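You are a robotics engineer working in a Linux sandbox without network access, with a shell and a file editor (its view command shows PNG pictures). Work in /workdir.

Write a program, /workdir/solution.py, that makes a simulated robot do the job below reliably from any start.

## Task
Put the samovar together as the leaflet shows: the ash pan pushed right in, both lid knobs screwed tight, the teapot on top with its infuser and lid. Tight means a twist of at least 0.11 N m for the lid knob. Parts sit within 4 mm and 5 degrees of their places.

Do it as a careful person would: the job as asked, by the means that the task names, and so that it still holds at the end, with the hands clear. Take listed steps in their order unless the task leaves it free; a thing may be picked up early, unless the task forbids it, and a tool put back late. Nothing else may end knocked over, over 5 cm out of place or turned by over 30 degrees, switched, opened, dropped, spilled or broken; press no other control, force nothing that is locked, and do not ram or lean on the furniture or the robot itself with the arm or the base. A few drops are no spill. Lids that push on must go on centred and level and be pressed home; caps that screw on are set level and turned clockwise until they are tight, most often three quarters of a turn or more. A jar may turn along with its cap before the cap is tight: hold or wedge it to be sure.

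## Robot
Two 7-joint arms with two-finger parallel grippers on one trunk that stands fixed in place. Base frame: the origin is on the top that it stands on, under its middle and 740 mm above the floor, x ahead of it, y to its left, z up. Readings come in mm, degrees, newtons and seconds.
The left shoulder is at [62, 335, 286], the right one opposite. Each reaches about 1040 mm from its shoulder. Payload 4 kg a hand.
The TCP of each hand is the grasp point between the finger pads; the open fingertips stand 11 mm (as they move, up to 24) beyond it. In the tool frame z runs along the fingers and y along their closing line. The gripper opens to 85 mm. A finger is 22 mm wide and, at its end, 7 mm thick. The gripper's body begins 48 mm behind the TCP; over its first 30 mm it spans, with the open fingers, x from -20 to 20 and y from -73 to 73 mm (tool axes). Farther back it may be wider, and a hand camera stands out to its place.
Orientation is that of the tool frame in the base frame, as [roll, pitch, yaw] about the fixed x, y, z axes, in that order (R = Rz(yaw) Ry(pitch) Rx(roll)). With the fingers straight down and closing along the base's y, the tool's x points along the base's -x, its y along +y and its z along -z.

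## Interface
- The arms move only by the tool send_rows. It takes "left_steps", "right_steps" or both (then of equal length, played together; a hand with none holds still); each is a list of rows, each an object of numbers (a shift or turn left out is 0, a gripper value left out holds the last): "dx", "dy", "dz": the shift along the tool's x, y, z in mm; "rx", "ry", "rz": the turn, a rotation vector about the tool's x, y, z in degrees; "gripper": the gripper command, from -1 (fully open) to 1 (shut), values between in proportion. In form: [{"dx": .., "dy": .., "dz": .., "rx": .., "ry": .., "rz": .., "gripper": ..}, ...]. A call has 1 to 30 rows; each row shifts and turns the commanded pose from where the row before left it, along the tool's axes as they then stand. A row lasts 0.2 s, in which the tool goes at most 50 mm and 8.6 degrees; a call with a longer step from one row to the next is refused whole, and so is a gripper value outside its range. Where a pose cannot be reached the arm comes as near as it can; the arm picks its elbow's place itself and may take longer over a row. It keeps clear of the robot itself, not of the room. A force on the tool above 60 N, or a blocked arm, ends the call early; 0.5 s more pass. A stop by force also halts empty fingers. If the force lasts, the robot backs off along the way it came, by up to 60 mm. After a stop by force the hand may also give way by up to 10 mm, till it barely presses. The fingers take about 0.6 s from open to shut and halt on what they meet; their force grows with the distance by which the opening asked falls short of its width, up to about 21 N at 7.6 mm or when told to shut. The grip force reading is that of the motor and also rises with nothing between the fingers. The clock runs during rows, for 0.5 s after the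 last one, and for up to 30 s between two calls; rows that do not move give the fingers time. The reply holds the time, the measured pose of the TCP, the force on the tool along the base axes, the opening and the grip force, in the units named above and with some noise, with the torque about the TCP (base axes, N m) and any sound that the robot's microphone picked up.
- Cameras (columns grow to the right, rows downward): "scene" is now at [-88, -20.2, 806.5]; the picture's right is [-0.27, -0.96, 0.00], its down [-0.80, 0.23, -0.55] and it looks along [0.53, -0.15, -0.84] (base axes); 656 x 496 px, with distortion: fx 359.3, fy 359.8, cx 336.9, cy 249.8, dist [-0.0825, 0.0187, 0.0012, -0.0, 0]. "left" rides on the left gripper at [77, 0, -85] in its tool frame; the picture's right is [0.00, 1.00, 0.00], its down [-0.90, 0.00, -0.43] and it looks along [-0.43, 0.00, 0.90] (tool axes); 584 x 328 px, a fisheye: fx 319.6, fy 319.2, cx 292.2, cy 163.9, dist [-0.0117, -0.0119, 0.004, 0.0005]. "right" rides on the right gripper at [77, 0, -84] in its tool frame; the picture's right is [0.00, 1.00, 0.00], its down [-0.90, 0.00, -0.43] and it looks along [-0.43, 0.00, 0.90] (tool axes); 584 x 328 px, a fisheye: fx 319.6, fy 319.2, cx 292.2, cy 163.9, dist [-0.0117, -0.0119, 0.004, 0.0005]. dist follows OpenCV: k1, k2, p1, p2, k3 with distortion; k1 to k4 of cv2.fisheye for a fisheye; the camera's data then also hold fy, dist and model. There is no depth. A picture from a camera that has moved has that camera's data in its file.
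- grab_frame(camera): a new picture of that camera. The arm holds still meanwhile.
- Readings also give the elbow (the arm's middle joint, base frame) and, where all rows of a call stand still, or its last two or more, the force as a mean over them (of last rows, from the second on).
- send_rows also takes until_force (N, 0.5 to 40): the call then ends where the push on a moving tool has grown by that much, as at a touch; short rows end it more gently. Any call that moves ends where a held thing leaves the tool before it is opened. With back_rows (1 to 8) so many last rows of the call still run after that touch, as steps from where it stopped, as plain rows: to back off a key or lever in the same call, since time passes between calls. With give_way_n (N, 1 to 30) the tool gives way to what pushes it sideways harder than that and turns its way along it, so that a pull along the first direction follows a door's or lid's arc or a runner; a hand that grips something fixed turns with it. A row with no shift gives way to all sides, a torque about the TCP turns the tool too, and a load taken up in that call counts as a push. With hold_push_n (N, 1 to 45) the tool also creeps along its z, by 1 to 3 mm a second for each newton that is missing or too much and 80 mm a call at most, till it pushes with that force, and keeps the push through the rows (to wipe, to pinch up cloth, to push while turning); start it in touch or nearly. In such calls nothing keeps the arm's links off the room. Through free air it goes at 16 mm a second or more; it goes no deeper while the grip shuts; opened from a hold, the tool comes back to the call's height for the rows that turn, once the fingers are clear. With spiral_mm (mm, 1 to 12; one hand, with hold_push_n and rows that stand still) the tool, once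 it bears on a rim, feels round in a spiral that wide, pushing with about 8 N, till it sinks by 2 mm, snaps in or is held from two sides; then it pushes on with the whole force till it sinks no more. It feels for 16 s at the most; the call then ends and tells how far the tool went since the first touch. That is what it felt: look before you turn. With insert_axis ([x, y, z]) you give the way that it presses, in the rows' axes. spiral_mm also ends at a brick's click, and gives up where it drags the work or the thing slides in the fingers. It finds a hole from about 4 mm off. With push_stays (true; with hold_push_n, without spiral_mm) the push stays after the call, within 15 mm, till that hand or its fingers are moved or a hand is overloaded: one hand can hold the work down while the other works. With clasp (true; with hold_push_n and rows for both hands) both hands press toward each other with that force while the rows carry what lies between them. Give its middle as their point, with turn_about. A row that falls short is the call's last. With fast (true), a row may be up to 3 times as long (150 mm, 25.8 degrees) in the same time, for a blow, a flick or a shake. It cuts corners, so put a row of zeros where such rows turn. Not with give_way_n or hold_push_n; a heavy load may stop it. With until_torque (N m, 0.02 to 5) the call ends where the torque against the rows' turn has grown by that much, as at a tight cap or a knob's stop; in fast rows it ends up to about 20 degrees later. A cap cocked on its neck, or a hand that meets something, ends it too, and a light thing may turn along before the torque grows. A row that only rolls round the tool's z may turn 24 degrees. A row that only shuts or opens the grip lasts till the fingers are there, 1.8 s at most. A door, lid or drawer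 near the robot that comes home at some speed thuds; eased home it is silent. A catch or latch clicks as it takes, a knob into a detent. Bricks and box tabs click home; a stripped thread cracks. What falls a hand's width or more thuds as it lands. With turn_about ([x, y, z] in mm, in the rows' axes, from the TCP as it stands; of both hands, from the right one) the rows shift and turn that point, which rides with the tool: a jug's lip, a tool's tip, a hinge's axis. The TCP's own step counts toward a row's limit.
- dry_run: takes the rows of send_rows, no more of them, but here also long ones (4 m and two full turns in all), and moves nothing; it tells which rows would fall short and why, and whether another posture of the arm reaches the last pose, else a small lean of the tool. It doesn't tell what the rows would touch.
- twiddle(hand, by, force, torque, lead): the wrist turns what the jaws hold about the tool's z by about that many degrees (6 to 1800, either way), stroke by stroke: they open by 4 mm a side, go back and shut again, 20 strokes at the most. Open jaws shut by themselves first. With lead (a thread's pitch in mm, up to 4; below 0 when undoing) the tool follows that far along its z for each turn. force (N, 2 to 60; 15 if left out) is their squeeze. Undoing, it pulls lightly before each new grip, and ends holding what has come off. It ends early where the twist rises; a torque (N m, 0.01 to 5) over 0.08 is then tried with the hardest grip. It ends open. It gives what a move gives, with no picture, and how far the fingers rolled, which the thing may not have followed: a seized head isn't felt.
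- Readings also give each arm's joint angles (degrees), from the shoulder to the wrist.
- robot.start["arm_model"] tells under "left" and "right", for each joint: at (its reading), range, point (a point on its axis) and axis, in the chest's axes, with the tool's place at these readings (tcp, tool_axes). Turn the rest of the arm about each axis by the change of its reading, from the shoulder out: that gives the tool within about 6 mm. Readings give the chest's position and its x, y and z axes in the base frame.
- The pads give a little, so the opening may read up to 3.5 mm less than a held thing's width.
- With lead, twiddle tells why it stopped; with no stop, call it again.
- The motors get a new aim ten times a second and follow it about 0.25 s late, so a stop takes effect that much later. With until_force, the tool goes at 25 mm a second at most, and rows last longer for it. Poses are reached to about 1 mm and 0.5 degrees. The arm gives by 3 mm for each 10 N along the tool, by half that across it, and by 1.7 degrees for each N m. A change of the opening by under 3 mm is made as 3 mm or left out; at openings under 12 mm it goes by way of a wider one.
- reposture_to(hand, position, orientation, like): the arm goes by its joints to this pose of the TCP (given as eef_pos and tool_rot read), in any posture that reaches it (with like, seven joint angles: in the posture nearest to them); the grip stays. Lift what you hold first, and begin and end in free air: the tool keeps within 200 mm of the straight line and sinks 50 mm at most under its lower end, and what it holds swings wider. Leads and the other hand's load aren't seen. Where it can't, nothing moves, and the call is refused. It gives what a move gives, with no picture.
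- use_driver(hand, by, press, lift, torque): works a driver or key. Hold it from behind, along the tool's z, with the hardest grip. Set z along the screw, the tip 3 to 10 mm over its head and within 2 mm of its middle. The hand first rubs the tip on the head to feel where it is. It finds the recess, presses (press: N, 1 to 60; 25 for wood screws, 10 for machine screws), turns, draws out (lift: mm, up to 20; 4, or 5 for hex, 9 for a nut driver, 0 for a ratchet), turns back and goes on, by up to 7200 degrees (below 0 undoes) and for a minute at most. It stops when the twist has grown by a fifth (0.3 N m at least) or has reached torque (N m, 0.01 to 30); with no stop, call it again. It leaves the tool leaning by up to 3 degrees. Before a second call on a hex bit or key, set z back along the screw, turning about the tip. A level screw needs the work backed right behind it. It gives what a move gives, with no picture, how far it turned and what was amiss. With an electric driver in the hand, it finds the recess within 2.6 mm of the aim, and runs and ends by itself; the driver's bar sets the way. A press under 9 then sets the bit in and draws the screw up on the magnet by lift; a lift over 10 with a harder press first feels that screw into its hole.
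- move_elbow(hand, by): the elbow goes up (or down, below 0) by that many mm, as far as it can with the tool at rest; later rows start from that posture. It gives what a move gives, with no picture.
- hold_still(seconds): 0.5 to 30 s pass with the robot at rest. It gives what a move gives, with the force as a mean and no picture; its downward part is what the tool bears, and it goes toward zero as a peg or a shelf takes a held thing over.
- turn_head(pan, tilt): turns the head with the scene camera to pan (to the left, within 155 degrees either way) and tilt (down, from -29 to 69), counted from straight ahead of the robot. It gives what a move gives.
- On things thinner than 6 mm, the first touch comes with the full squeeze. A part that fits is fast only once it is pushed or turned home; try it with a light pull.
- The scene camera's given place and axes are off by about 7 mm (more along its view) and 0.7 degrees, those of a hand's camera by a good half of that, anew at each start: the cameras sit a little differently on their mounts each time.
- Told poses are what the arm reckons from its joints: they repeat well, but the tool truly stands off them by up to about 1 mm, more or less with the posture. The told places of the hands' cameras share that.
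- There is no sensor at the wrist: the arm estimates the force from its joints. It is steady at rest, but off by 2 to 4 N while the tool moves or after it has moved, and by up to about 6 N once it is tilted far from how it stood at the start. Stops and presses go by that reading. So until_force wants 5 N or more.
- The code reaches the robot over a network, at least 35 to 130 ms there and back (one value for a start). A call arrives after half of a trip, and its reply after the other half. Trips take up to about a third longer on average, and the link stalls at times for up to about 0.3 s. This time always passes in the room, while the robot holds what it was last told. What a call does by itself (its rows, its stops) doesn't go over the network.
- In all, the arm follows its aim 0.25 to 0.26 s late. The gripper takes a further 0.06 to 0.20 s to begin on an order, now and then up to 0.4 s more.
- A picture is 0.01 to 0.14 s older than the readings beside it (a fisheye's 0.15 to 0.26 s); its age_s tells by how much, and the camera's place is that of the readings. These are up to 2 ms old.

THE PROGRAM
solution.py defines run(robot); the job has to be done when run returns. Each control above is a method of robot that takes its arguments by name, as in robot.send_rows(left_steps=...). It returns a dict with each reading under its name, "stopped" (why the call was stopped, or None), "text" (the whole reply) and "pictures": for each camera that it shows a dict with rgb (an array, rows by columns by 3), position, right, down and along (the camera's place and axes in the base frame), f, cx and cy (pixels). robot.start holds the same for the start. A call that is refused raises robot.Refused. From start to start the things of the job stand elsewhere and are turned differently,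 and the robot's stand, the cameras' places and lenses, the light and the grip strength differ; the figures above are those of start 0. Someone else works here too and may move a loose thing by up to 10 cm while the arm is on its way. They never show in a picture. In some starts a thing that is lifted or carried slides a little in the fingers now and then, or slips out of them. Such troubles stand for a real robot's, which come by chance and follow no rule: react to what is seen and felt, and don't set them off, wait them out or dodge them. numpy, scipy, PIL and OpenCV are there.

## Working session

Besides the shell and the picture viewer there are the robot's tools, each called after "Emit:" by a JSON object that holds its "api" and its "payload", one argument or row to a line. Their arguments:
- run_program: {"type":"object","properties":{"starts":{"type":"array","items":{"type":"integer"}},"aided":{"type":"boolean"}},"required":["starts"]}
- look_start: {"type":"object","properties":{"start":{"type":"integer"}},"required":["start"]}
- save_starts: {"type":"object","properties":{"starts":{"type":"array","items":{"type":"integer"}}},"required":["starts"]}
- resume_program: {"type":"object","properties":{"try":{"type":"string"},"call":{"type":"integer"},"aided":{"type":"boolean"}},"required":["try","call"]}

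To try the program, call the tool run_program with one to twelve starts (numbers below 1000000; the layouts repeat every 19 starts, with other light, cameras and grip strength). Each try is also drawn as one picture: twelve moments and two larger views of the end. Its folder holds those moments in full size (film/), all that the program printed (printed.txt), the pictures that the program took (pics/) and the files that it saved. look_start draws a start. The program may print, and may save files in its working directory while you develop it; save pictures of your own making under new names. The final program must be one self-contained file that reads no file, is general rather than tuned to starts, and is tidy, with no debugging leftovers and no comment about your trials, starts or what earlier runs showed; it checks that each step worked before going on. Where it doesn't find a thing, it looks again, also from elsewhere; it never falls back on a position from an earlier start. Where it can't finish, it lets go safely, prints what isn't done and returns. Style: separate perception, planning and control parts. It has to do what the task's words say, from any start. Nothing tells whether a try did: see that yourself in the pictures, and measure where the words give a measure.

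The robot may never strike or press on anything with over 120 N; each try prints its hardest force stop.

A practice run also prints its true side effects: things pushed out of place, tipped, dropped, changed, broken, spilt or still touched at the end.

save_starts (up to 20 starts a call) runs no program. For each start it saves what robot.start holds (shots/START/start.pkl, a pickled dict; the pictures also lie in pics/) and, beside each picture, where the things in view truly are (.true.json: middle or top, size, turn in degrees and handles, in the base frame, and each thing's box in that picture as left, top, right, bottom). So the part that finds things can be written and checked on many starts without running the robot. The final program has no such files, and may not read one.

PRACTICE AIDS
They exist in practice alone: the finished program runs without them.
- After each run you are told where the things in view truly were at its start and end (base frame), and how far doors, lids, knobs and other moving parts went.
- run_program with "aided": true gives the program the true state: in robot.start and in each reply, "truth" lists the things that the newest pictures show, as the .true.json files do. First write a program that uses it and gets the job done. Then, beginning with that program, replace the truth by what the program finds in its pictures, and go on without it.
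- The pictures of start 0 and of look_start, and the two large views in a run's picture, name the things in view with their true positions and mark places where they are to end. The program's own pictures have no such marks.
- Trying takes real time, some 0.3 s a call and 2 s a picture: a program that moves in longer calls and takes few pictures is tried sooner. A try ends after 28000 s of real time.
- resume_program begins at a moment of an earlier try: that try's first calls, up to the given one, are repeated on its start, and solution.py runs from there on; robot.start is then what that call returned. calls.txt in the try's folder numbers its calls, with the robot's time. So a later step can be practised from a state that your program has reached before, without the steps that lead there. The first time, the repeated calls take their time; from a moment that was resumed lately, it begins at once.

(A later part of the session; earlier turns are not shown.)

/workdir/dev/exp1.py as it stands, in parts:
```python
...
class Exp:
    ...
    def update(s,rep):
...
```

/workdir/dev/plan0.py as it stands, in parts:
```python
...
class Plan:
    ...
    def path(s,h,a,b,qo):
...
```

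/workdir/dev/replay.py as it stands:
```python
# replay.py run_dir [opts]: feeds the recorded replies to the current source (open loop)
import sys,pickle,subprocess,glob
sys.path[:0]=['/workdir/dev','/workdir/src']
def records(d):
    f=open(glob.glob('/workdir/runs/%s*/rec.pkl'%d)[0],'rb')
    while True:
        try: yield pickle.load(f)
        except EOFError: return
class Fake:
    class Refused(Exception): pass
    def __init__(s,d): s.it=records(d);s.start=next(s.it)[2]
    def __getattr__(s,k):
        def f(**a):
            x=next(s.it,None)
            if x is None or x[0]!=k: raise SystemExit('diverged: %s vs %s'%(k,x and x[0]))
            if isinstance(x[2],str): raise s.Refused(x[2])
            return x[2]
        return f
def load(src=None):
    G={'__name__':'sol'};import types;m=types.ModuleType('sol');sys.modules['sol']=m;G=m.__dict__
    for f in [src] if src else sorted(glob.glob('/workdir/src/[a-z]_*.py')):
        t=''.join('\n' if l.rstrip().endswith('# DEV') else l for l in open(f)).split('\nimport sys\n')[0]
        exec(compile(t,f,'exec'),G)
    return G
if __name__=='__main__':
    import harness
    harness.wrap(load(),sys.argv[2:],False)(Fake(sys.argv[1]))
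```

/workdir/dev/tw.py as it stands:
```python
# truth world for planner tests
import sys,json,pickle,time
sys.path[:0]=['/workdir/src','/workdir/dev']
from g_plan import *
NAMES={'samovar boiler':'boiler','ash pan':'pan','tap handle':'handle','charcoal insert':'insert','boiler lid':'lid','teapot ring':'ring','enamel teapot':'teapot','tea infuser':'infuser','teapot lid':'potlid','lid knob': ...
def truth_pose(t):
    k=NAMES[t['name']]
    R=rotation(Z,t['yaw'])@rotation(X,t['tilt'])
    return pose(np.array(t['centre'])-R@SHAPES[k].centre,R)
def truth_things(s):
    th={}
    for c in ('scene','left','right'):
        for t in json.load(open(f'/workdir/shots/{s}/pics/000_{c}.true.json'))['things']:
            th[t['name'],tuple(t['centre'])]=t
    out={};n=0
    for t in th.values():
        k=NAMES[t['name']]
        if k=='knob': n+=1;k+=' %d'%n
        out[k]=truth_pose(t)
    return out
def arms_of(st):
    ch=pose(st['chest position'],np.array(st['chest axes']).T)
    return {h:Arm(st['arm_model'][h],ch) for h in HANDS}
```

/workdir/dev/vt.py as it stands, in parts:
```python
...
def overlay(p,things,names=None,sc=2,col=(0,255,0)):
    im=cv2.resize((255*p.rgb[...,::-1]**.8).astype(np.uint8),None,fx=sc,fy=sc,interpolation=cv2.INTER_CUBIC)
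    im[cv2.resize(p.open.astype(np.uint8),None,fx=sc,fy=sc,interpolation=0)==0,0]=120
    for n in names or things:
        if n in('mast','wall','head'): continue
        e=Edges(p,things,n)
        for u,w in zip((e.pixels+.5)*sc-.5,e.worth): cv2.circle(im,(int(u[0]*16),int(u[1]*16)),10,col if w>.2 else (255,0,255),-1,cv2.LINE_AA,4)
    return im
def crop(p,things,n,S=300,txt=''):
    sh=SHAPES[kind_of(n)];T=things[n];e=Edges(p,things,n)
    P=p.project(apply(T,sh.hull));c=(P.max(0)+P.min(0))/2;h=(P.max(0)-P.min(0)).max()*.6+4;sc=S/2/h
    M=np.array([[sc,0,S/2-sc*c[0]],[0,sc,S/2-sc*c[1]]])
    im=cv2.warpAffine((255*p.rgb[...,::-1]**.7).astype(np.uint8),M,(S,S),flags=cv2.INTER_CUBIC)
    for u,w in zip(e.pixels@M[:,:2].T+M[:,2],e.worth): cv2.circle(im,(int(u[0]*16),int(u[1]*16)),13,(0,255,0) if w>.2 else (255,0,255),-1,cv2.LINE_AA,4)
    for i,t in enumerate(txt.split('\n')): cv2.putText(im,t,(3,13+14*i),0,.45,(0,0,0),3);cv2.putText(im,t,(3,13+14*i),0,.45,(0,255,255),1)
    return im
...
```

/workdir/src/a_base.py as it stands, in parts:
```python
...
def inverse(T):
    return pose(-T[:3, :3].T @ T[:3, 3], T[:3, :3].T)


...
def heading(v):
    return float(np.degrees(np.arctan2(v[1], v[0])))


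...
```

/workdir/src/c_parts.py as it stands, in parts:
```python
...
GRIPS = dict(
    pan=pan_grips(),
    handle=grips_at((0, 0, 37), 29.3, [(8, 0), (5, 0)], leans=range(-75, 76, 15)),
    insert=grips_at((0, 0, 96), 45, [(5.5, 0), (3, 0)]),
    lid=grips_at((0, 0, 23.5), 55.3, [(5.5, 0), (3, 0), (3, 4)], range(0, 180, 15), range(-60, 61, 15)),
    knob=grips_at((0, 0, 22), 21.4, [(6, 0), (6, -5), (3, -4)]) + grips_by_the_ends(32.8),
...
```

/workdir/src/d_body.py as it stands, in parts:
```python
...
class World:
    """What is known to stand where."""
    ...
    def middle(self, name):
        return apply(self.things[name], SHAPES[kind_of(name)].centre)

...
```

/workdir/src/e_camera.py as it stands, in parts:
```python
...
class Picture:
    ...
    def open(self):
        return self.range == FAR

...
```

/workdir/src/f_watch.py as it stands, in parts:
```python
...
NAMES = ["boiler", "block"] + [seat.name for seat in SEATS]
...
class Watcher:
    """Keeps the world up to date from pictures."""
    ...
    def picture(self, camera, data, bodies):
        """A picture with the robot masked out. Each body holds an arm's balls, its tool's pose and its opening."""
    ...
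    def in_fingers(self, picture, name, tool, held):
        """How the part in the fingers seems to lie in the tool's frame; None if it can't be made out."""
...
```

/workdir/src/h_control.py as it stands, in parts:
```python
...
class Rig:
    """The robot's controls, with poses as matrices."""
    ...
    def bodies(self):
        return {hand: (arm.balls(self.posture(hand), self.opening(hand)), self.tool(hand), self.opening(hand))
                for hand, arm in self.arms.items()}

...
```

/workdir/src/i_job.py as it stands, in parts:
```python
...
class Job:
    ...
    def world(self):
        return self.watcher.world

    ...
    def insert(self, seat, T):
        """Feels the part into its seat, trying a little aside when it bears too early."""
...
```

```bash
cd /workdir && cut -c1-185 runs/019_start11/printed.txt | sed -n '76,$p' | grep -v "send " | head -34; cat > dev/rp.py <<'E'
# helpers to rebuild pictures of a recorded run: R=Run('019'); w=R.watcher(n); p=R.pic(n,w)
import sys;sys.path[:0]=['/workdir/dev','/workdir/src']
from vt import *
from i_job import *
from replay import records
import glob,re
class Run:
    def __init__(s,d):
        s.d=glob.glob('/workdir/runs/%s*'%d)[0];s.L=list(records(d));s.rig=Rig(type('R',(),{'start':s.L[0][2]}))
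    def state(s,n):
        k=max(k for k in (int(re.findall(r'state(\d+)',f)[0]) for f in glob.glob(s.d+'/state*.pkl')) if k<=n)
        return pickle.load(open(s.d+'/state%d.pkl'%k,'rb'))
    def watcher(s,n):
        d=s.state(n)[0];w=Watcher();w.__dict__.update(d,world=World(**d['world']));return w
    def at(s,n):
        s.rig.reading=[r for k,a,r in s.L[:n+1] if not isinstance(r,str) and 'left_eef_pos' in r][-1];return s.rig
    def pic(s,n,w):
        k,a,r=s.L[n];return w.picture(a['camera'],r['pictures'][a['camera']],s.at(n).bodies())
    def truth(s,n,name): return [t for t in s.L[n][2]['truth'] if NAMES.get(t['name'])==name]
    def frames(s,cam=None): return [i for i,(k,a,r) in enumerate(s.L) if k=='grab_frame' and cam in(None,a['camera'])]
E
cat > /tmp/v.py <<'E'
import sys;sys.path.insert(0,'/workdir/dev')
from rp import *
R=Run('019');w=R.watcher(60);g=[g for g in GRIPS['knob'] if g.lean==0][0];ims=[]
for n in (60,65,69,298):
    tool=R.at(n).tool('left');w.world.things['knob 1']=tool@inverse(g.T);p=R.pic(n,w)
    ims.append(overlay(p,w.world.things,['knob 1'],1))
    ims.append(crop(p,w.world.things,'knob 1',328))
    h=w.in_fingers(p,'knob 1',tool,inverse(g.T));w.world.things['knob 1']=tool@h
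    ims.append(crop(p,w.world.things,'knob 1',328))
cv2.imwrite('/tmp/m.png',np.vstack([np.hstack(ims[i:i+3]) for i in range(0,12,3)]))
w=R.watcher(310);print(w.world.things['knob 2'],w.world.middle('knob 2'),w.world.middle('block'),heading(w.world.things['block'][:3,0]))
E
python3 /tmp/v.py
```

```text
[135 t470 c20] TAKE knob 1 left seat lean 0 w 21.4 cost 5 [  66.   34.   -0.   98.    0.   48. -141.] [  40.   25.    0.   84.   -0.   70. -133.]
[141 t476 c20]   measure knob 1 [ 249.3 -101.6   16.4] 1.00/0.89/0.97 1.00/0.83/0.98 <knob 1 est-true [-0.7  0.4 -0.6] yaw - tilt 0.0/0>
[145 t480 c20]   in fingers knob 1 [-0.28  0.09  0.47 -0.05  1.3  -0.  ] px 0.38 0.86/0.68/0.97 op 21.6 <knob 1 est-true [ 0.2  0.4 -0.6] yaw - tilt 0.0/0>
[150 t487 c21]   in fingers knob 1 [ 1.34  0.26 -0.1  -0.21  0.69  0.  ] px 1.80 0.88/0.76/0.81 op 21.6 <knob 1 est-true [-0.6 -1.2 -0.1] yaw - tilt 0.2/1>
[150 t487 c21]   samovar moved [-1.61  0.41  0.66] 0.85/0.77/0.91 <boiler est-true [ 0.1  1.5 -0. ] yaw 0.2 tilt 0.0/0>
[154 t491 c21]   in fingers knob 1 [  5.76  -0.21  -6.67  -0.11 -19.11  -0.06] px 5.10 0.81/0.69/0.85 op 21.6 <knob 1 est-true [-0.5  0.4 -0.3] yaw - tilt 0.3/1>
[154 t491 c21]   samovar moved [-0.47  1.06 -0.12] 0.73/0.85/0.92 <boiler est-true [-0.3  0.3  0. ] yaw 0.1 tilt 0.0/0>
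knob 1: the knob 1 does not go in
[197 t540 c22]   in fingers knob 1 [ 0.52  0.2  -0.6   0.06  0.07 -0.06] px 0.29 0.87/0.92/0.97 op 21.6 <knob 1 est-true [-0.4  0.5 -0.8] yaw - tilt 20.3/20>
[204 t549 c22]   measure knob 1 [ 250.2 -100.1   16.4] 1.00/0.84/0.98 1.00/0.89/0.97 <knob 1 est-true [ 0.2  0.9 -0.6] yaw - tilt 0.0/0>
[204 t549 c22] STATE knob 1
[205 t549 c22] TAKE knob 1 left seat lean 0 w 21.4 cost 4 [  66.   34.   -0.   98.    0.   48. -126.] [  40.   26.    0.   84.   -0.   71. -119.]
[211 t556 c22]   measure knob 1 [249.8 -99.9  16.4] 1.00/0.90/0.97 1.00/0.85/0.98 <knob 1 est-true [-0.2  1.1 -0.6] yaw - tilt 0.0/0>
[215 t559 c22]   in fingers knob 1 [-0.32  0.02 -0.03  0.07  0.95 -0.  ] px 0.44 0.88/0.83/0.98 op 21.6 <knob 1 est-true [ 0.2  0.9 -0.6] yaw - tilt 0.1/0>
[220 t566 c22]   in fingers knob 1 [-0.22  0.16 -0.11 -0.15  0.29  0.  ] px 0.32 0.87/0.87/0.82 op 21.6 <knob 1 est-true [-0.3  1.   0.4] yaw - tilt 0.1/0>
[220 t566 c23]   samovar moved [ 0.39 -0.8  -0.  ] 0.88/0.84/0.94 <boiler est-true [-0.1  1.1  0. ] yaw 0.1 tilt 0.0/0>
[224 t572 c23]   in fingers knob 1 [  5.62  -0.21  -6.57   0.02 -19.51  -0.03] px 5.19 0.84/0.68/0.85 op 21.6 <knob 1 est-true [-0.8  0.9  0. ] yaw - tilt 0.1/0>
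[224 t572 c23]   samovar moved [ 0.48  0.51 -0.03] 0.74/0.80/0.91 <boiler est-true [-0.8  1.1  0. ] yaw 0.1 tilt 0.0/0>
knob 1: the knob 1 does not go in
[270 t627 c23]   in fingers knob 1 [  4.97  -0.18  -6.     0.01 -17.2   -0.03] px 4.51 0.82/0.65/0.96 op 21.6 <knob 1 est-true [0.3 1.  0.3] yaw - tilt 20.4/20>
knob 1: the knob is not where it was
[278 t635 c23] STATE knob 1
[279 t635 c25] TAKE knob 1 left seat lean 0 w 21.4 cost 5 [  66.   34.   -0.   98.    0.   48. -141.] [  40.   26.    0.   84.   -0.   70. -134.]
[285 t643 c26]   measure knob 1 [252.6 -96.5  16.4] 1.00/0.84/0.96 1.00/0.83/0.98 <knob 1 est-true [-0.4  0.5 -0.6] yaw - tilt 0.0/0>
[289 t646 c26]   in fingers knob 1 [-0.5   0.07  0.68  0.15  0.75 -0.  ] px 0.17 0.91/0.70/0.97 op 22.1 <knob 1 est-true [-0.3  0.4 -0.6] yaw - tilt 0.2/0>
[294 t654 c26]   in fingers knob 1 [ 0.02 -0.03  0.15 -0.    0.67 -0.  ] px 0.27 0.89/0.87/0.83 op 22.1 <knob 1 est-true [-0.2 -0.3 -0.1] yaw - tilt 0.3/0>
[294 t654 c26]   samovar moved [ 2.08 -0.01 -0.17] 0.79/0.87/0.91 <boiler est-true [-2.4  2.3  0. ] yaw -0.1 tilt 0.0/0>
[298 t658 c26]   in fingers knob 1 [-0.15 -0.13  0.61  0.08  1.02 -0.  ] px 0.57 0.88/0.71/0.78 op 22.1 <knob 1 est-true [ 0.2 -0.1  0.5] yaw - tilt 0.2/0>
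[298 t658 c27]   samovar moved [ 0.2  -0.59  0.02] 0.73/0.86/0.91 <boiler est-true [-2.2  2.9  0. ] yaw -0.1 tilt 0.0/0>
[300 t662 c27]   inserted knob 1 short 3.9
[301 t726 c27]     twiddle [425.3  25.3 214.5] [  8.  38. -55.  87.  32.  71. 132.] {'stopped': None, 'time_s': 726.2, 'fingers rolled': 1030.0, 'strokes': 6}
[302 t740 c27]     twiddle [424.4  23.2 214.1] [  9.  37. -52.  87.  30.  70. 123.] {'stopped': 'the twist at the wrist rose to the torque asked for', 'time_s': 739.9, 'fingers rolled':
[307 t744 c27]   samovar moved [-0.57  2.42  0.59] 0.78/0.90/0.93 <boiler est-true [-3.1  1.   0. ] yaw 0.5 tilt 0.0/0>
[307 t744 c27]   inspect knob 1 True off [-0.65  0.44  0.49  0.28  0.15  0.  ] 1.00/0.81/0.75 1.00/0.84/0.72 <knob 1 est-true [-0.   0.3 -0.9] yaw - tilt 0.3/0>
[[   0.     -0.77   -0.63  353.24]
 [  -0.     -0.63    0.77 -279.95]
 [  -1.     -0.     -0.     10.43]
 [   0.      0.      0.      1.  ]] [ 342.84 -267.27   10.43] [ 355.85 -214.71   15.  ] 57.014123513472335
```

View /tmp/m.png

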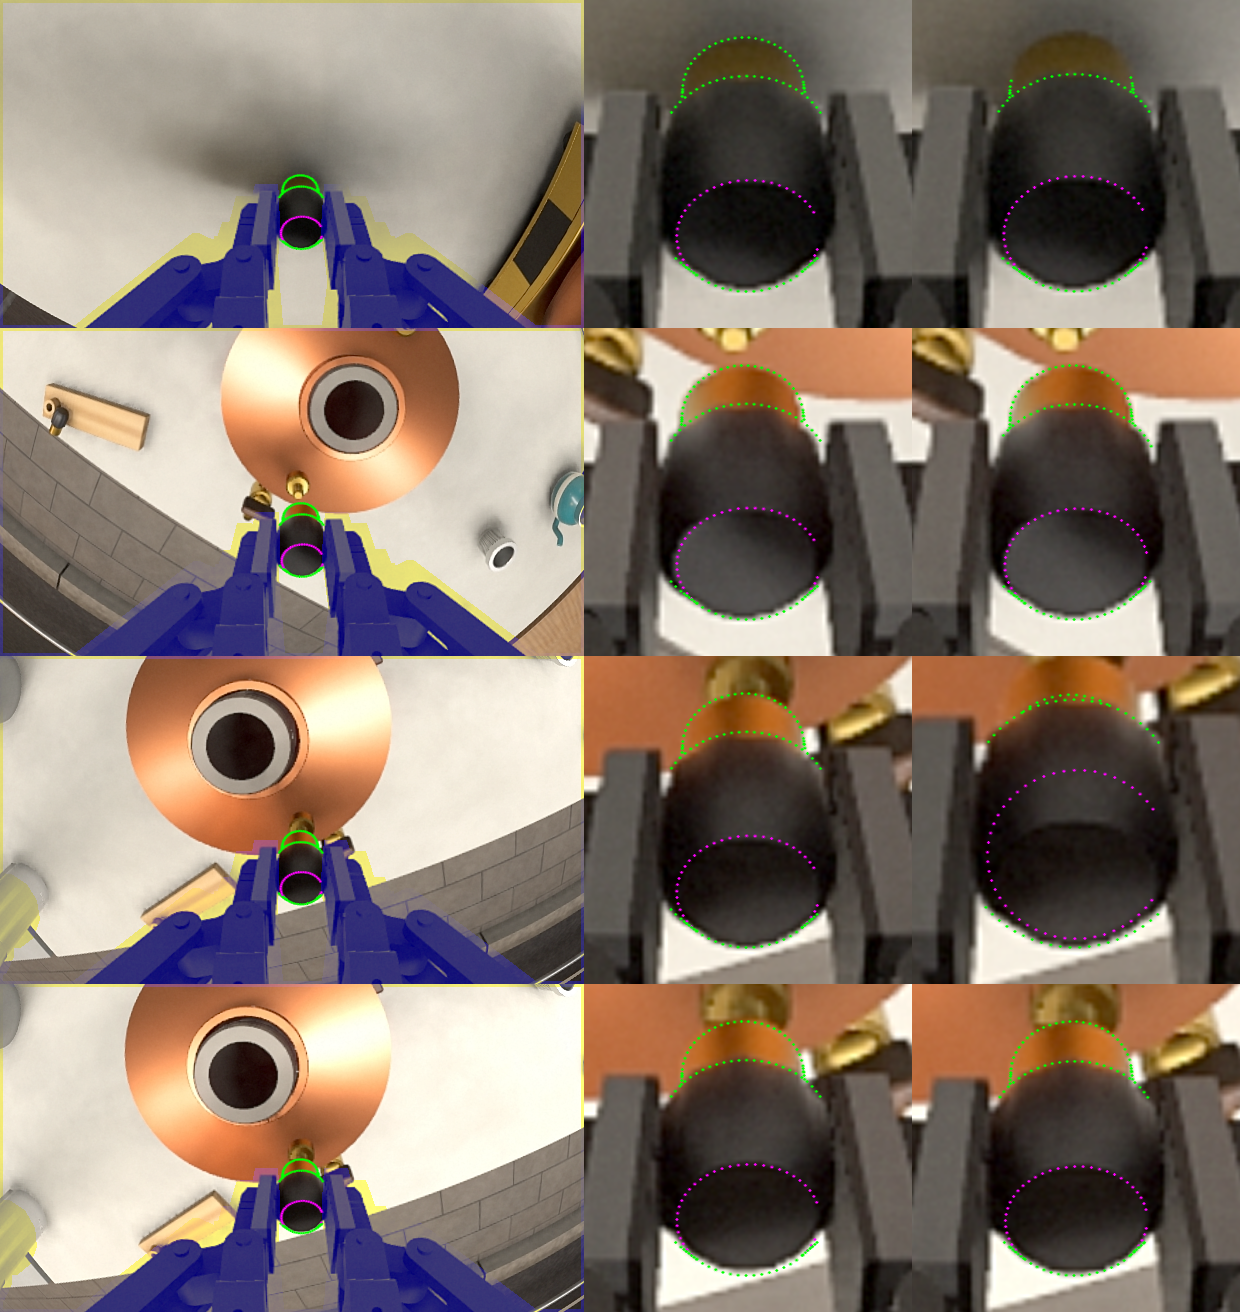

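```bash
cd /workdir; wc -l src/*; cat src/a_base.py src/b_shape.py src/c_parts.py
```

```text
      0 src/__pycache__
    107 src/a_base.py
    158 src/b_shape.py
    235 src/c_parts.py
    174 src/d_body.py
    219 src/e_camera.py
    322 src/f_vision.py
    222 src/f_watch.py
    388 src/g_plan.py
     93 src/h_control.py
    483 src/i_job.py
   2401 total
"""Assembles the samovar as its leaflet shows.

Lengths are in mm, angles in degrees and poses are 4 x 4 matrices in the base frame.
The file has five parts: geometry, models, perception, planning and control; the job comes last.
"""
import copy
import itertools
from dataclasses import dataclass, field, replace

import cv2
import numpy as np
from scipy import ndimage
from scipy.sparse.csgraph import dijkstra
from scipy.spatial.distance import cdist
from scipy.spatial.transform import Rotation

# ======================================================================================
# Geometry
# ======================================================================================

X, Y, Z = np.eye(3)
HANDS = ("left", "right")


class Trouble(Exception):
    """A step did not go as planned."""


def unit(v):
    v = np.asarray(v, float)
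    return v / (np.linalg.norm(v, axis=-1, keepdims=True) + 1e-12)


def wrap(angle, period=360.0):
    return (angle + period / 2) % period - period / 2


def rotation(axis, angle):
    return Rotation.from_rotvec(unit(axis) * angle, degrees=True).as_matrix()


def rotvec(R):
    return Rotation.from_matrix(R).as_rotvec(degrees=True)


def pose(p=(0, 0, 0), R=None):
    T = np.eye(4)
    T[:3, 3] = p
    if R is not None:
        T[:3, :3] = R
    return T


def shift(x=0.0, y=0.0, z=0.0):
    return pose((x, y, z))


def turn(axis, angle):
    return pose(R=rotation(axis, angle))


def inverse(T):
    return pose(-T[:3, :3].T @ T[:3, 3], T[:3, :3].T)


def apply(T, points):
    return np.asarray(points, float) @ T[:3, :3].T + T[:3, 3]


def moved(T, v):
    """T shifted by v in the base frame."""
    return pose(T[:3, 3] + v, T[:3, :3])


def heading(v):
    return float(np.degrees(np.arctan2(v[1], v[0])))


def angle_between(a, b):
    return float(np.degrees(np.arccos(np.clip(unit(a) @ unit(b), -1, 1))))


def gap(A, B):
    """Distance and angle between two poses."""
    return np.linalg.norm(A[:3, 3] - B[:3, 3]), np.linalg.norm(rotvec(A[:3, :3].T @ B[:3, :3]))


def between(A, B, s):
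    R = A[:3, :3] @ Rotation.from_rotvec(s * rotvec(A[:3, :3].T @ B[:3, :3]), degrees=True).as_matrix()
    return pose(A[:3, 3] + s * (B[:3, 3] - A[:3, 3]), R)


def frame(p, z, x):
    """The pose at p with that z axis and its x axis as near to x as can be."""
    z = unit(z)
    x = unit(x - z * (z @ x))
    return pose(p, np.column_stack([x, np.cross(z, x), z]))


def swing(a, b):
    """The least rotation that takes direction a to direction b."""
    return rotation(np.cross(a, b), angle_between(a, b))


def upright(T, z):
    """T set straight and brought to that height."""
    return pose([*T[:2, 3], z], swing(T[:3, 2], Z) @ T[:3, :3])
from a_base import *  # DEV

# ======================================================================================
# Models
# ======================================================================================

TABLE, COPPER, BRASS, WOOD, TEAL, BLACK, BROWN, IRON, STEEL, CREAM, HOLLOW, ANY = range(12)


class Shape:
    """Turned and boxy pieces that rays can be cast at and whose edges can be listed."""

    def __init__(self):
        self.cones, self.discs, self.rings, self.boxes, self.lines = [], [], [], [], []

    def lathe(self, profile, origin=(0, 0, 0), axis=Z):
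        """Adds a turned piece. Each profile point (r, h, material) gives the material up to the next one."""
        line = [*origin, *unit(axis)]
        for (r0, h0, material), (r1, h1, _) in zip(profile, profile[1:]):
            if abs(h1 - h0) < 1e-6:
                self.discs.append([*line, h0, min(r0, r1), max(r0, r1), material])
            else:
                self.cones.append([*line, h0, h1, r0, r1, material])
        self.rings += [[*line, h, r] for r, h in dict.fromkeys(point[:2] for point in profile) if r > 0]
        return self

    def tube(self, points, radii, material):
        for a, b, r0, r1 in zip(points, points[1:], radii, radii[1:]):
            d = np.subtract(b, a)
            n = np.linalg.norm(d)
            self.lathe([(0, 0, material), (r0, 0, material), (r1, n, material), (0, n, material)], a, d)
        return self

    def box(self, low, high, material, T=np.eye(4)):
        T, half = T @ pose(np.add(low, high) / 2), np.abs(np.subtract(high, low)) / 2
        self.boxes.append([*T[:3, 3], *T[:3, :3].ravel(), *half, material])
        corners = list(itertools.product((-1, 1), repeat=3))
        self.lines += [apply(T, half * [a, b]) for a, b in itertools.combinations(corners, 2) if np.dot(a, b) == 1]
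        return self

    def done(self):
        self.cones, self.discs = np.reshape(self.cones, (-1, 11)), np.reshape(self.discs, (-1, 10))
        self.rings, self.boxes = np.reshape(self.rings, (-1, 8)), np.reshape(self.boxes, (-1, 16))
        self.lines = np.reshape(self.lines, (-1, 2, 3))
        self.hull = np.vstack([self.ring_points(8.0)[0], self.lines.reshape(-1, 3)])
        self.centre = (self.hull.min(0) + self.hull.max(0)) / 2
        self.radius = np.linalg.norm(self.hull - self.centre, axis=1).max()
        skin = np.vstack([self.hull, self.edges(self.centre + 1.0, 8.0)[0]])
        self.skin = skin[np.unique(np.round(skin / 9.0), axis=0, return_index=True)[1]]
        return self

    def lumps(self):
        """Sets of points whose convex hulls together make up the shape."""
        a = np.linspace(0, 2 * np.pi, 24, endpoint=False)[:, None]
        for cone in self.cones[self.cones[:, 7] > self.cones[:, 6]]:
            axes = frame(cone[:3], cone[3:6], np.array([0.13, 0.98, 0.17]))
            yield apply(axes, np.vstack([r * (np.cos(a) * X + np.sin(a) * Y) + h * Z for h, r in cone[6:10].reshape(2, 2).T]))
        for lines in self.lines.reshape(-1, 12, 2, 3):
            yield np.linspace(lines[:, 0], lines[:, 1], 5).reshape(-1, 3)

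    def distance(self, points):
        """How far the points lie outside; hollows count as solid."""
        d = np.full(len(points), np.inf)
        cones = self.cones[self.cones[:, 7] > self.cones[:, 6]]
        if len(cones):
            o, a, h0, h1, r0, r1 = cones[:, :3], cones[:, 3:6], *cones[:, 6:10].T
            h = points @ a.T - np.sum(o * a, 1)
            r = np.sqrt(np.abs(np.sum(points ** 2, 1)[:, None] - 2 * points @ o.T + np.sum(o * o, 1) - h ** 2))
            h, r, dh, dr = h - h0, r - r0, h1 - h0, r1 - r0
            t = np.clip((r * dr + h * dh) / (dr ** 2 + dh ** 2), 0, 1)
            side, end = np.hypot(r - t * dr, h - t * dh), np.maximum(-h, h - dh)
            d = np.where(r < dr * np.clip(h / dh, 0, 1), np.maximum(end, -side), side).min(1)
        for box in self.boxes:
            out = np.abs((points - box[:3]) @ box[3:12].reshape(3, 3)) - box[12:15]
            d = np.minimum(d, np.linalg.norm(np.maximum(out, 0), axis=1) + np.minimum(out.max(1), 0))
        return d

    def ring_points(self, spacing):
        counts = np.maximum(8, 2 * np.pi * self.rings[:, 7] / spacing).astype(int)
        ring = np.repeat(self.rings, counts, axis=0)
        a = 2 * np.pi * fractions(counts)[:, None]
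        u = unit(np.cross(ring[:, 3:6], [0.13, 0.98, 0.17]))
        v = np.cross(ring[:, 3:6], u)
        centres = ring[:, :3] + ring[:, 3:6] * ring[:, 6:7]
        return centres + ring[:, 7:] * (np.cos(a) * u + np.sin(a) * v), np.cos(a) * v - np.sin(a) * u

    def edges(self, eye, spacing):
        """Points and directions of all that may show as an edge from the eye."""
        o, a, h0, h1, r0, r1 = self.cones[:, :3], self.cones[:, 3:6], *self.cones[:, 6:10].T
        h = np.sum((eye - o) * a, 1)
        out = eye - o - a * h[:, None]
        cos = (r0 + (r1 - r0) * (h - h0) / (h1 - h0)) / (np.linalg.norm(out, axis=1) + 1e-9)
        lines, seen = [self.lines], np.abs(cos) < 1
        for side in (1, -1):
            w = unit(out) * cos[:, None] + side * np.cross(a, unit(out)) * np.sqrt(np.maximum(0, 1 - cos ** 2))[:, None]
            ends = [o + a * height[:, None] + w * r[:, None] for height, r in ((h0, r0), (h1, r1))]
            lines.append(np.stack(ends, 1)[seen])
        return [np.vstack(both) for both in zip(self.ring_points(spacing), along_lines(np.vstack(lines), spacing))]

    def cast(self, eye, rays):
        """Distance, material and normal of the first surface that each ray meets."""
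        depth, material, normal = np.full(len(rays), np.inf), np.full(len(rays), ANY), np.zeros((len(rays), 3))
        ahead = self.centre - eye
        near = np.flatnonzero(ahead @ ahead - np.maximum(0, rays @ ahead) ** 2 < (self.radius + 1) ** 2)
        with np.errstate(divide="ignore", invalid="ignore"):
            for pieces, meet in ((self.cones, self.meet_cones), (self.discs, self.meet_discs),
                                 (self.boxes, self.meet_boxes)):
                if len(pieces) and len(near):
                    t, index, n = meet(eye, rays[near])
                    first = t < depth[near]
                    at = near[first]
                    depth[at], material[at], normal[at] = t[first], pieces[index[first], -1], n[first]
        return depth, material, normal * -np.sign(np.sum(normal * rays, 1))[:, None]

    def meet_cones(self, eye, rays):
        o, a, h0, h1, r0, r1 = eye - self.cones[:, :3], self.cones[:, 3:6], *self.cones[:, 6:10].T
        slope, h, rate = (r1 - r0) / (h1 - h0), np.sum(o * a, 1), rays @ a.T
        r = r0 + slope * (h - h0)
        A, B = 1 - rate ** 2 * (1 + slope ** 2), rays @ o.T - rate * (h + r * slope)
        root = np.sqrt(B ** 2 - A * (np.sum(o * o, 1) - h ** 2 - r ** 2))
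        both = np.stack([(-B - root) / A, (-B + root) / A])
        height = h + both * rate
        t, index = first_hit(np.where((both > 0) & ((height - h0) * (height - h1) <= 0), both, np.inf).min(0))
        hit, a = o[index] + rays * t[:, None], a[index]
        return t, index, unit(unit(hit - a * np.sum(hit * a, 1)[:, None]) - a * slope[index, None])

    def meet_discs(self, eye, rays):
        o, a, h0, r0, r1 = eye - self.discs[:, :3], self.discs[:, 3:6], *self.discs[:, 6:9].T
        t = (h0 - np.sum(o * a, 1)) / (rays @ a.T)
        square = np.sum(o * o, 1) + 2 * t * (rays @ o.T) + t ** 2 - h0 ** 2
        t, index = first_hit(np.where((t > 0) & (square >= r0 ** 2) & (square <= r1 ** 2), t, np.inf))
        return t, index, a[index]

    def meet_boxes(self, eye, rays):
        R, half = self.boxes[:, 3:12].reshape(-1, 3, 3), self.boxes[:, 12:15]
        o = np.einsum("bi,bij->bj", eye - self.boxes[:, :3], R)
        d = (rays @ R.transpose(1, 0, 2).reshape(3, -1)).reshape(len(rays), -1, 3) + 1e-12
        enter, leave = (-np.sign(d) * half - o) / d, (np.sign(d) * half - o) / d
        t = enter.max(2)
        t, index = first_hit(np.where((t > 0) & (t < leave.min(2)), t, np.inf))
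        return t, index, R[index, :, enter[np.arange(len(rays)), index].argmax(1)]


def fractions(counts):
    """For runs of these lengths, how far along its run each element lies."""
    return (np.arange(counts.sum()) - np.repeat(np.cumsum(counts) - counts, counts) + 0.5) / np.repeat(counts, counts)


def along_lines(lines, spacing):
    """Evenly spaced points on lines that are given by their ends, and the lines' directions there."""
    counts = np.round(np.linalg.norm(lines[:, 1] - lines[:, 0], axis=1) / spacing).astype(int)
    line = np.repeat(lines, counts, axis=0)
    way = line[:, 1] - line[:, 0]
    return line[:, 0] + way * fractions(counts)[:, None], unit(way)


def first_hit(t):
    return t.min(1), t.argmin(1)
from b_shape import *  # DEV


def boiler_shape():
    s = Shape()
    s.box((-70, -70, 10.4), (-23.1, 70, 45.8), BRASS).box((23.1, -70, 10.4), (70, 70, 45.8), BRASS)
    s.box((-70, -70, 10.4), (70, 70, 14.4), BRASS).box((-70, -70, 38.8), (70, 70, 45.8), BRASS)
    s.box((-23.1, -69.8, 14.4), (23.1, 69, 38.8), HOLLOW).box((-70, 69, 10.4), (70, 70, 45.8), BRASS)
    for x in (-58, -46, -34.2, 34.2, 46, 58):
        s.lathe([(4.8, 0, BLACK), (0, 0, BLACK)], (x, -70.1, 25.8), Y)
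    for x, y in itertools.product((-54, 54), repeat=2):
        s.lathe([(8, 0, BLACK), (8, 10.4, BLACK)], (x, y, 0))
    s.lathe([(50.3, 45.8, COPPER), (66, 54.3, COPPER), (72.5, 72.6, COPPER), (72.7, 139, COPPER), (71.2, 160.1, COPPER),
             (68, 160.1, IRON), (68, 70, IRON), (56.1, 54.6, STEEL), (22.3, 54.6, IRON), (22.3, 180, STEEL),
             (20.1, 180, HOLLOW), (20.1, 60, HOLLOW), (0, 60, HOLLOW)])
    s.tube([(-69, 0, 72.2), (-120, 0, 72.2)], [6.9, 6.9], BRASS)
    s.lathe([(0, 59.8, BRASS), (10.8, 59.8, BRASS), (10.8, 86, BRASS), (5.9, 86, HOLLOW), (5.9, 79.7, HOLLOW),
             (0, 79.7, HOLLOW)], (-120, 0, 0))
    return s.tube([(-126, 0, 72.2), (-146.5, 0, 71.7), (-150.3, 0, 66.4), (-152.1, 0, 50.3)], [4.9] * 4, BRASS)


def pan_shape():
    s = Shape().box((-22, 0, 0.3), (22, 57.2, 2.3), BLACK).box((-19.5, 57.2, 1.6), (19.5, 62.7, 19.1), BLACK)
    for low, high in ((-22, 0), (-19.7, 57.2)), ((19.7, 0), (22, 57.2)), ((-22, 54.5), (22, 57.2)), ((-22, 0), (22, 3)):
        s.box((*low, 0.3), (*high, 20.8), BLACK)
    return s.box((-29, -2, 0), (29, 0, 27.8), BRASS).box((-6.8, -41.7, 8.4), (6.8, -2, 21.7), BROWN)


def handle_shape():
    s = Shape().lathe([(0, 0, BRASS), (4.1, 0, BRASS), (4.8, 1.9, BRASS), (4.8, 19.8, BRASS), (8, 19.8, BRASS),
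                       (8, 22.8, BRASS), (4, 22.8, BRASS), (4, 25.9, BRASS)])
    return s.box((-3.6, -14.7, 25.9), (3.6, 14.7, 46.2), BROWN)


def lid_shape():
    s = Shape().lathe([(64.6, 0, COPPER), (64.6, 5.9, COPPER), (72.2, 5.9, COPPER), (72.2, 8.8, COPPER),
                       (27.7, 15.4, COPPER), (27.7, 29.8, COPPER), (24.1, 29.8, COPPER), (24.1, 14.3, COPPER),
                       (62.6, 5.9, COPPER), (62.6, 0, COPPER), (64.6, 0, COPPER)])
    for x in (-STUD, STUD):
        s.lathe([(7, 8, BRASS), (7, 19.9, BRASS), (2.7, 19.9, BRASS), (2.7, 31.5, BRASS), (0, 31.5, BRASS)], (x, 0, 0))
    return s


def teapot_shape():
    s = Shape().lathe([(0, 0, TEAL), (24.1, 0, TEAL), (24.1, 5.4, TEAL), (32.5, 5.4, TEAL), (36.8, 14, TEAL),
                       (41, 22.7, CREAM), (41, 32.3, TEAL), (39.7, 40, TEAL), (36.4, 47.5, TEAL), (29.5, 55.6, TEAL),
                       (25.8, 59.3, TEAL), (25.8, 71.3, CREAM), (22, 71.3, ANY), (22, 10, ANY), (0, 10, ANY)])
    s.tube([(-39, 0, 25), (-55.5, 0, 31.5), (-61, 0, 54), (-70.5, 0, 61)], [5] * 4, TEAL)
    return s.tube([(27, 0, 48.3), (55, 0, 51.8), (64.3, 0, 47.4), (67.5, 0, 35), (61.5, 0, 22.6), (35, 0, 20.2)], [4] * 6, BLACK)


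def leaflet_shape():
    """The leaflet and its strut, with a margin."""
    s = Shape().box((-222, 0, -8), (222, 309, 10), CREAM, LEAFLET_FACE)
    return s.box((-222, 0, -10), (222, 272, 8), CREAM, shift(y=96.5) @ turn(X, 102))


STUD = 55.0
LEAFLET_FACE = shift(y=-96.5) @ turn(X, 62)
BLOCK = np.array([80, 22, 15.2])
TABLE_DEPTH = 860.0
SHAPES = dict(
    boiler=boiler_shape(), pan=pan_shape(), handle=handle_shape(), lid=lid_shape(), teapot=teapot_shape(),
    leaflet=leaflet_shape(),
    insert=Shape().lathe([(0, 0, IRON), (16.5, 0, IRON), (18.1, 2.8, IRON), (18.1, 90, IRON), (22.5, 90, IRON),
                          (22.5, 100.4, IRON), (21.2, 102, IRON), (15, 102, HOLLOW), (15, 5, HOLLOW), (0, 5, HOLLOW)]),
    knob=Shape().lathe([(0, 8, HOLLOW), (3.5, 8, HOLLOW), (3.5, 0, BRASS), (8.4, 0, BRASS), (8.4, 11.4, BLACK),
                        (10.8, 14.6, BLACK), (10.8, 28.4, BLACK), (8.1, 32.8, BLACK), (0, 32.8, BLACK)]),
    ring=Shape().lathe([(24.5, 0, BRASS), (28.8, 0, BRASS), (28.8, 31.9, BRASS), (25.1, 31.9, BRASS), (24.5, 0, BRASS)]),
    infuser=Shape().lathe([(0, 0, STEEL), (17.4, 0, STEEL), (21, 5.8, STEEL), (21, 39, STEEL), (25.8, 39, STEEL),
                           (25.8, 50.5, STEEL), (19.1, 50.5, IRON), (19.1, 4, STEEL), (0, 4, STEEL)]),
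    potlid=Shape().lathe([(0, 0, TEAL), (18, 0, TEAL), (18, 6, TEAL), (26, 6, TEAL), (26, 7.6, TEAL),
                          (17.2, 12, TEAL), (7.4, 13.8, BLACK), (7.4, 27.2, BLACK), (5, 30.3, BLACK), (0, 30.3, BLACK)]),
    block=Shape().box(BLOCK * (-1, -1, 0), BLOCK, WOOD).lathe(
        [(9.8, 15.2, WOOD), (9.8, 30, WOOD), (5.6, 30, BROWN), (5.6, 17, BROWN), (0, 17, BROWN)], (-56, 0, 0)),
    mast=Shape().tube([(0, 0, 0), (0, 0, 42)], [52, 52], ANY).box((-130, -27, 42), (92, 27, 102), ANY)
    .tube([(-15, 0, 100), (-160, 0, 720)], [30, 30], ANY),
    head=Shape().tube([(-110, 0, 700), (-110, 0, 900)], [90, 90], ANY),
    wall=Shape().box((-1500, 0, 0), (1500, 400, 1500), ANY),
)
for each in SHAPES.values():
    each.done()

# How often a part looks the same in one turn about its own axis.
ROUND = 24
REPEATS = dict(boiler=1, pan=1, handle=2, insert=ROUND, lid=2, knob=ROUND, ring=ROUND, teapot=1, infuser=ROUND,
               potlid=ROUND, block=1, leaflet=1)

# The materials that give a thing away.
SIGNS = dict(boiler=[COPPER, BRASS, HOLLOW, IRON], lid=[COPPER], block=[WOOD], teapot=[TEAL], potlid=[TEAL], ring=[BRASS],
             pan=[BLACK, BROWN], insert=[IRON, HOLLOW], infuser=[IRON], knob=[BLACK, BRASS], handle=[BROWN, BRASS])

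# The turns by which a thing is easily mistaken.
FLIPS = dict(boiler=(0, 90, 180, 270), teapot=(0, 180), block=(0, 180))

# The ways that a part can rest on the table, as turns about its x and y axes; the first is upright.
RESTS = dict(
    pan=[(0, 0), (180, 0), (0, 90), (0, -90)], handle=[(0, 0), (0, 84)], insert=[(0, 0), (0, 87), (0, 180)],
    lid=[(0, 0), (180, 0)], knob=[(0, 0), (0, 90), (0, 180)], ring=[(0, 0), (0, 90)],
    teapot=[(0, 0), (105, 0), (-105, 0), (180, 0)], infuser=[(0, 0), (0, 82), (0, 180)], potlid=[(0, 0), (0, 133)],
    boiler=[(0, 0)], block=[(0, 0)], leaflet=[(0, 0)],
)


def resting(kind, rest, x=0.0, y=0.0, yaw=0.0, floor=0.0):
    """The pose of a part that rests in that way with its middle over (x, y)."""
    R = rotation(Z, yaw) @ rotation(Y, rest[1]) @ rotation(X, rest[0])
    middle = R @ SHAPES[kind].centre
    return pose((x - middle[0], y - middle[1], floor - (SHAPES[kind].hull @ R[2]).min()), R)


def alike(kind, T):
    """All poses in which the part looks and works as it does at T."""
    return np.array([T @ turn(Z, 360 * i / REPEATS[kind]) for i in range(REPEATS[kind])])


def nearest_alike(kind, T, near):
    """Of the poses in which the part looks and works as it does at T, the one that is turned most like near."""
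    if REPEATS[kind] == ROUND:
        return pose(T[:3, 3], swing(near[:3, 2], T[:3, 2]) @ near[:3, :3])
    return min(alike(kind, T), key=lambda each: gap(each, near)[1])


def finger_tip(opening):
    """How far the fingertips stand beyond the TCP."""
    return np.sqrt(57.0 ** 2 - (opening / 2 - 6.2) ** 2) - 33.0


# The straight edges of a pad that its hand's camera sees, from the middle of its inner face's tip.
PAD_LINES = np.array([[(-11, 0.12, -35), (-11, 0.12, -7)], [(-5, 0, 0.13), (5, 0, 0.13)],
                      [(9.5, 1, -0.85), (9.5, 6, -0.85)], [(11, 1.8, -35), (11, 1.8, -6)],
                      [(11, 6.75, -35), (11, 6.75, -6)], [(11, 1.5, -37.22), (11, 6.5, -37.22)]])


def fingers_shape(opening):
    """What a hand's camera sees of its own gripper, in the tool's frame."""
    s, y, tip = Shape(), opening / 2, finger_tip(opening)
    for side in (1, -1):
        s.box((-11, side * y, tip - 37.5), (11, side * (y + 7), tip), BLACK)
        s.box((-9, side * (y + 7), tip - 52), (9, side * (y + 14), tip - 6), BLACK)
        s.box((-19.5, side * (y - 1), tip - 56), (19.5, side * (y + 13), tip - 38), BLACK)
        coupler = shift(0, side * (y + 17), tip - 48) @ turn(X, side * (36 - opening / 3))
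        s.box((-14, -11, -45), (14, 11, 6), BLACK, coupler)
        knuckle = shift(0, side * (y + 6), tip - 45) @ turn(X, -side * np.degrees(np.arcsin((y - 6.2) / 57)))
        s.box((-20, -8, -57), (20, 8, 0), BLACK, knuckle)
    return s.done()


@dataclass(eq=False)
class Grip:
    T: np.ndarray  # the tool in the part's frame
    width: float
    lean: float  # of the tool from the part's axis
    spread: float  # the opening with which the hand comes and goes
    cost: float
    blind: bool = False  # the fingers hide the part from the hand's camera


def lean_cost(lean):
    return abs(lean) * (0.5 if lean > 0 else 0.8)


def grips_at(point, width, holds, headings=(0,), leans=range(-165, 181, 15)):
    """Grips across a point. Each hold says how far from the pads' tips and middles the point lies."""
    found = []
    for yaw, lean, (rank, (depth, aside)) in itertools.product(headings, leans, enumerate(holds)):
        side = np.sign(np.sin(np.radians(2 * lean)).round(6))
        if side or not aside:
            T = pose(point, rotation(Z, yaw)) @ turn(Y, 180 + lean) @ shift(aside * side, 0, depth - finger_tip(width))
            cost = 6 * rank + lean_cost(lean)
            found += [Grip(T, width, lean, width + 14, cost), Grip(T, width, lean, width + 7, cost + 20)]
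    return found


def grips_by_the_ends(length):
    """Grips for a short round part that lies too close to something to be taken by its sides."""
    T = shift(z=length / 2) @ turn(X, 90) @ turn(Y, 90)
    return [Grip(T @ shift(z=depth - finger_tip(length)), length, 90, length + 10, 110) for depth in (6, 3)]


def pan_grips():
    """Next to the pan's front plate, the fingers can't slip far when they push."""
    near, far = (grips_at((0, y, 15), 14, [(8, 0), (5, 0)], (90, -90)) for y in (-19, -29))
    for grip in near + far:
        grip.blind = grip.T[1, 0] < -0.3
        grip.cost += 10 * grip.blind + 30 * (grip in far)
    return near + far


# Grips on the boiler's rim, across from its slot.
RIM = [Grip(shift(0, 70.3, 152) @ turn(Z, yaw) @ turn(Y, 180 + lean) @ shift(z=10 - finger_tip(6)), 6, lean, 28, 0.3 * abs(lean))
       for yaw in (0, 180) for lean in (0, 25, -25, 50)]
GRIPS = dict(
    pan=pan_grips(),
    handle=grips_at((0, 0, 37), 29.3, [(8, 0), (5, 0)], leans=range(-75, 76, 15)),
    insert=grips_at((0, 0, 96), 45, [(5.5, 0), (3, 0)]),
    lid=grips_at((0, 0, 23.5), 55.3, [(5.5, 0), (3, 0), (3, 4)], range(0, 180, 15), range(-60, 61, 15)),
    knob=grips_at((0, 0, 22), 21.4, [(6, 0), (6, -5), (3, -4)]) + grips_by_the_ends(32.8),
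    ring=grips_at((0, 0, 19), 57.6, [(10, 0), (6, 0)]),
    teapot=grips_at((0, 0, 66.5), 51.6, [(5, 0), (3, 0)], range(0, 360, 15), range(-60, 61, 15)),
    infuser=grips_at((0, 0, 45), 51.6, [(5, 0), (3, 0)]),
    potlid=grips_at((0, 0, 22), 14.8, [(6, 0), (3.5, 0), (3, 4)]),
)


@dataclass
class Seat:
    """Where a part belongs, in the frame of the boiler, and how it goes in."""
    name: str
    on: str
    place: tuple
    depth: float
    way: tuple = (0, 0, -1)
    slack: float = 2.5  # how far short of its place it may bear


SEATS = [
    Seat("pan", "boiler", (0, -70, 15.7), 63, (0, 1, 0)),
    Seat("handle", "boiler", (-120, 0, 66.4), 20),
    Seat("insert", "boiler", (0, 0, 90.2), 90),
    Seat("lid", "boiler", (0, 0, 154.3), 22),
    Seat("knob 1", "lid", (-STUD, 0, 174.2), 12, slack=10.5),
    Seat("knob 2", "lid", (STUD, 0, 174.2), 12, slack=10.5),
    Seat("ring", "lid", (0, 0, 184.1), 7),
    Seat("teapot", "ring", (0, 0, 210.3), 5.7),
    Seat("infuser", "teapot", (0, 0, 242.9), 39),
    Seat("potlid", "infuser", (0, 0, 287.9), 5.5),
]


PLACES = {"boiler": np.eye(4), **{seat.name: pose(seat.place) for seat in SEATS}}


def kind_of(name):
    return name.split()[0]wc: src/__pycache__: Is a directory
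```

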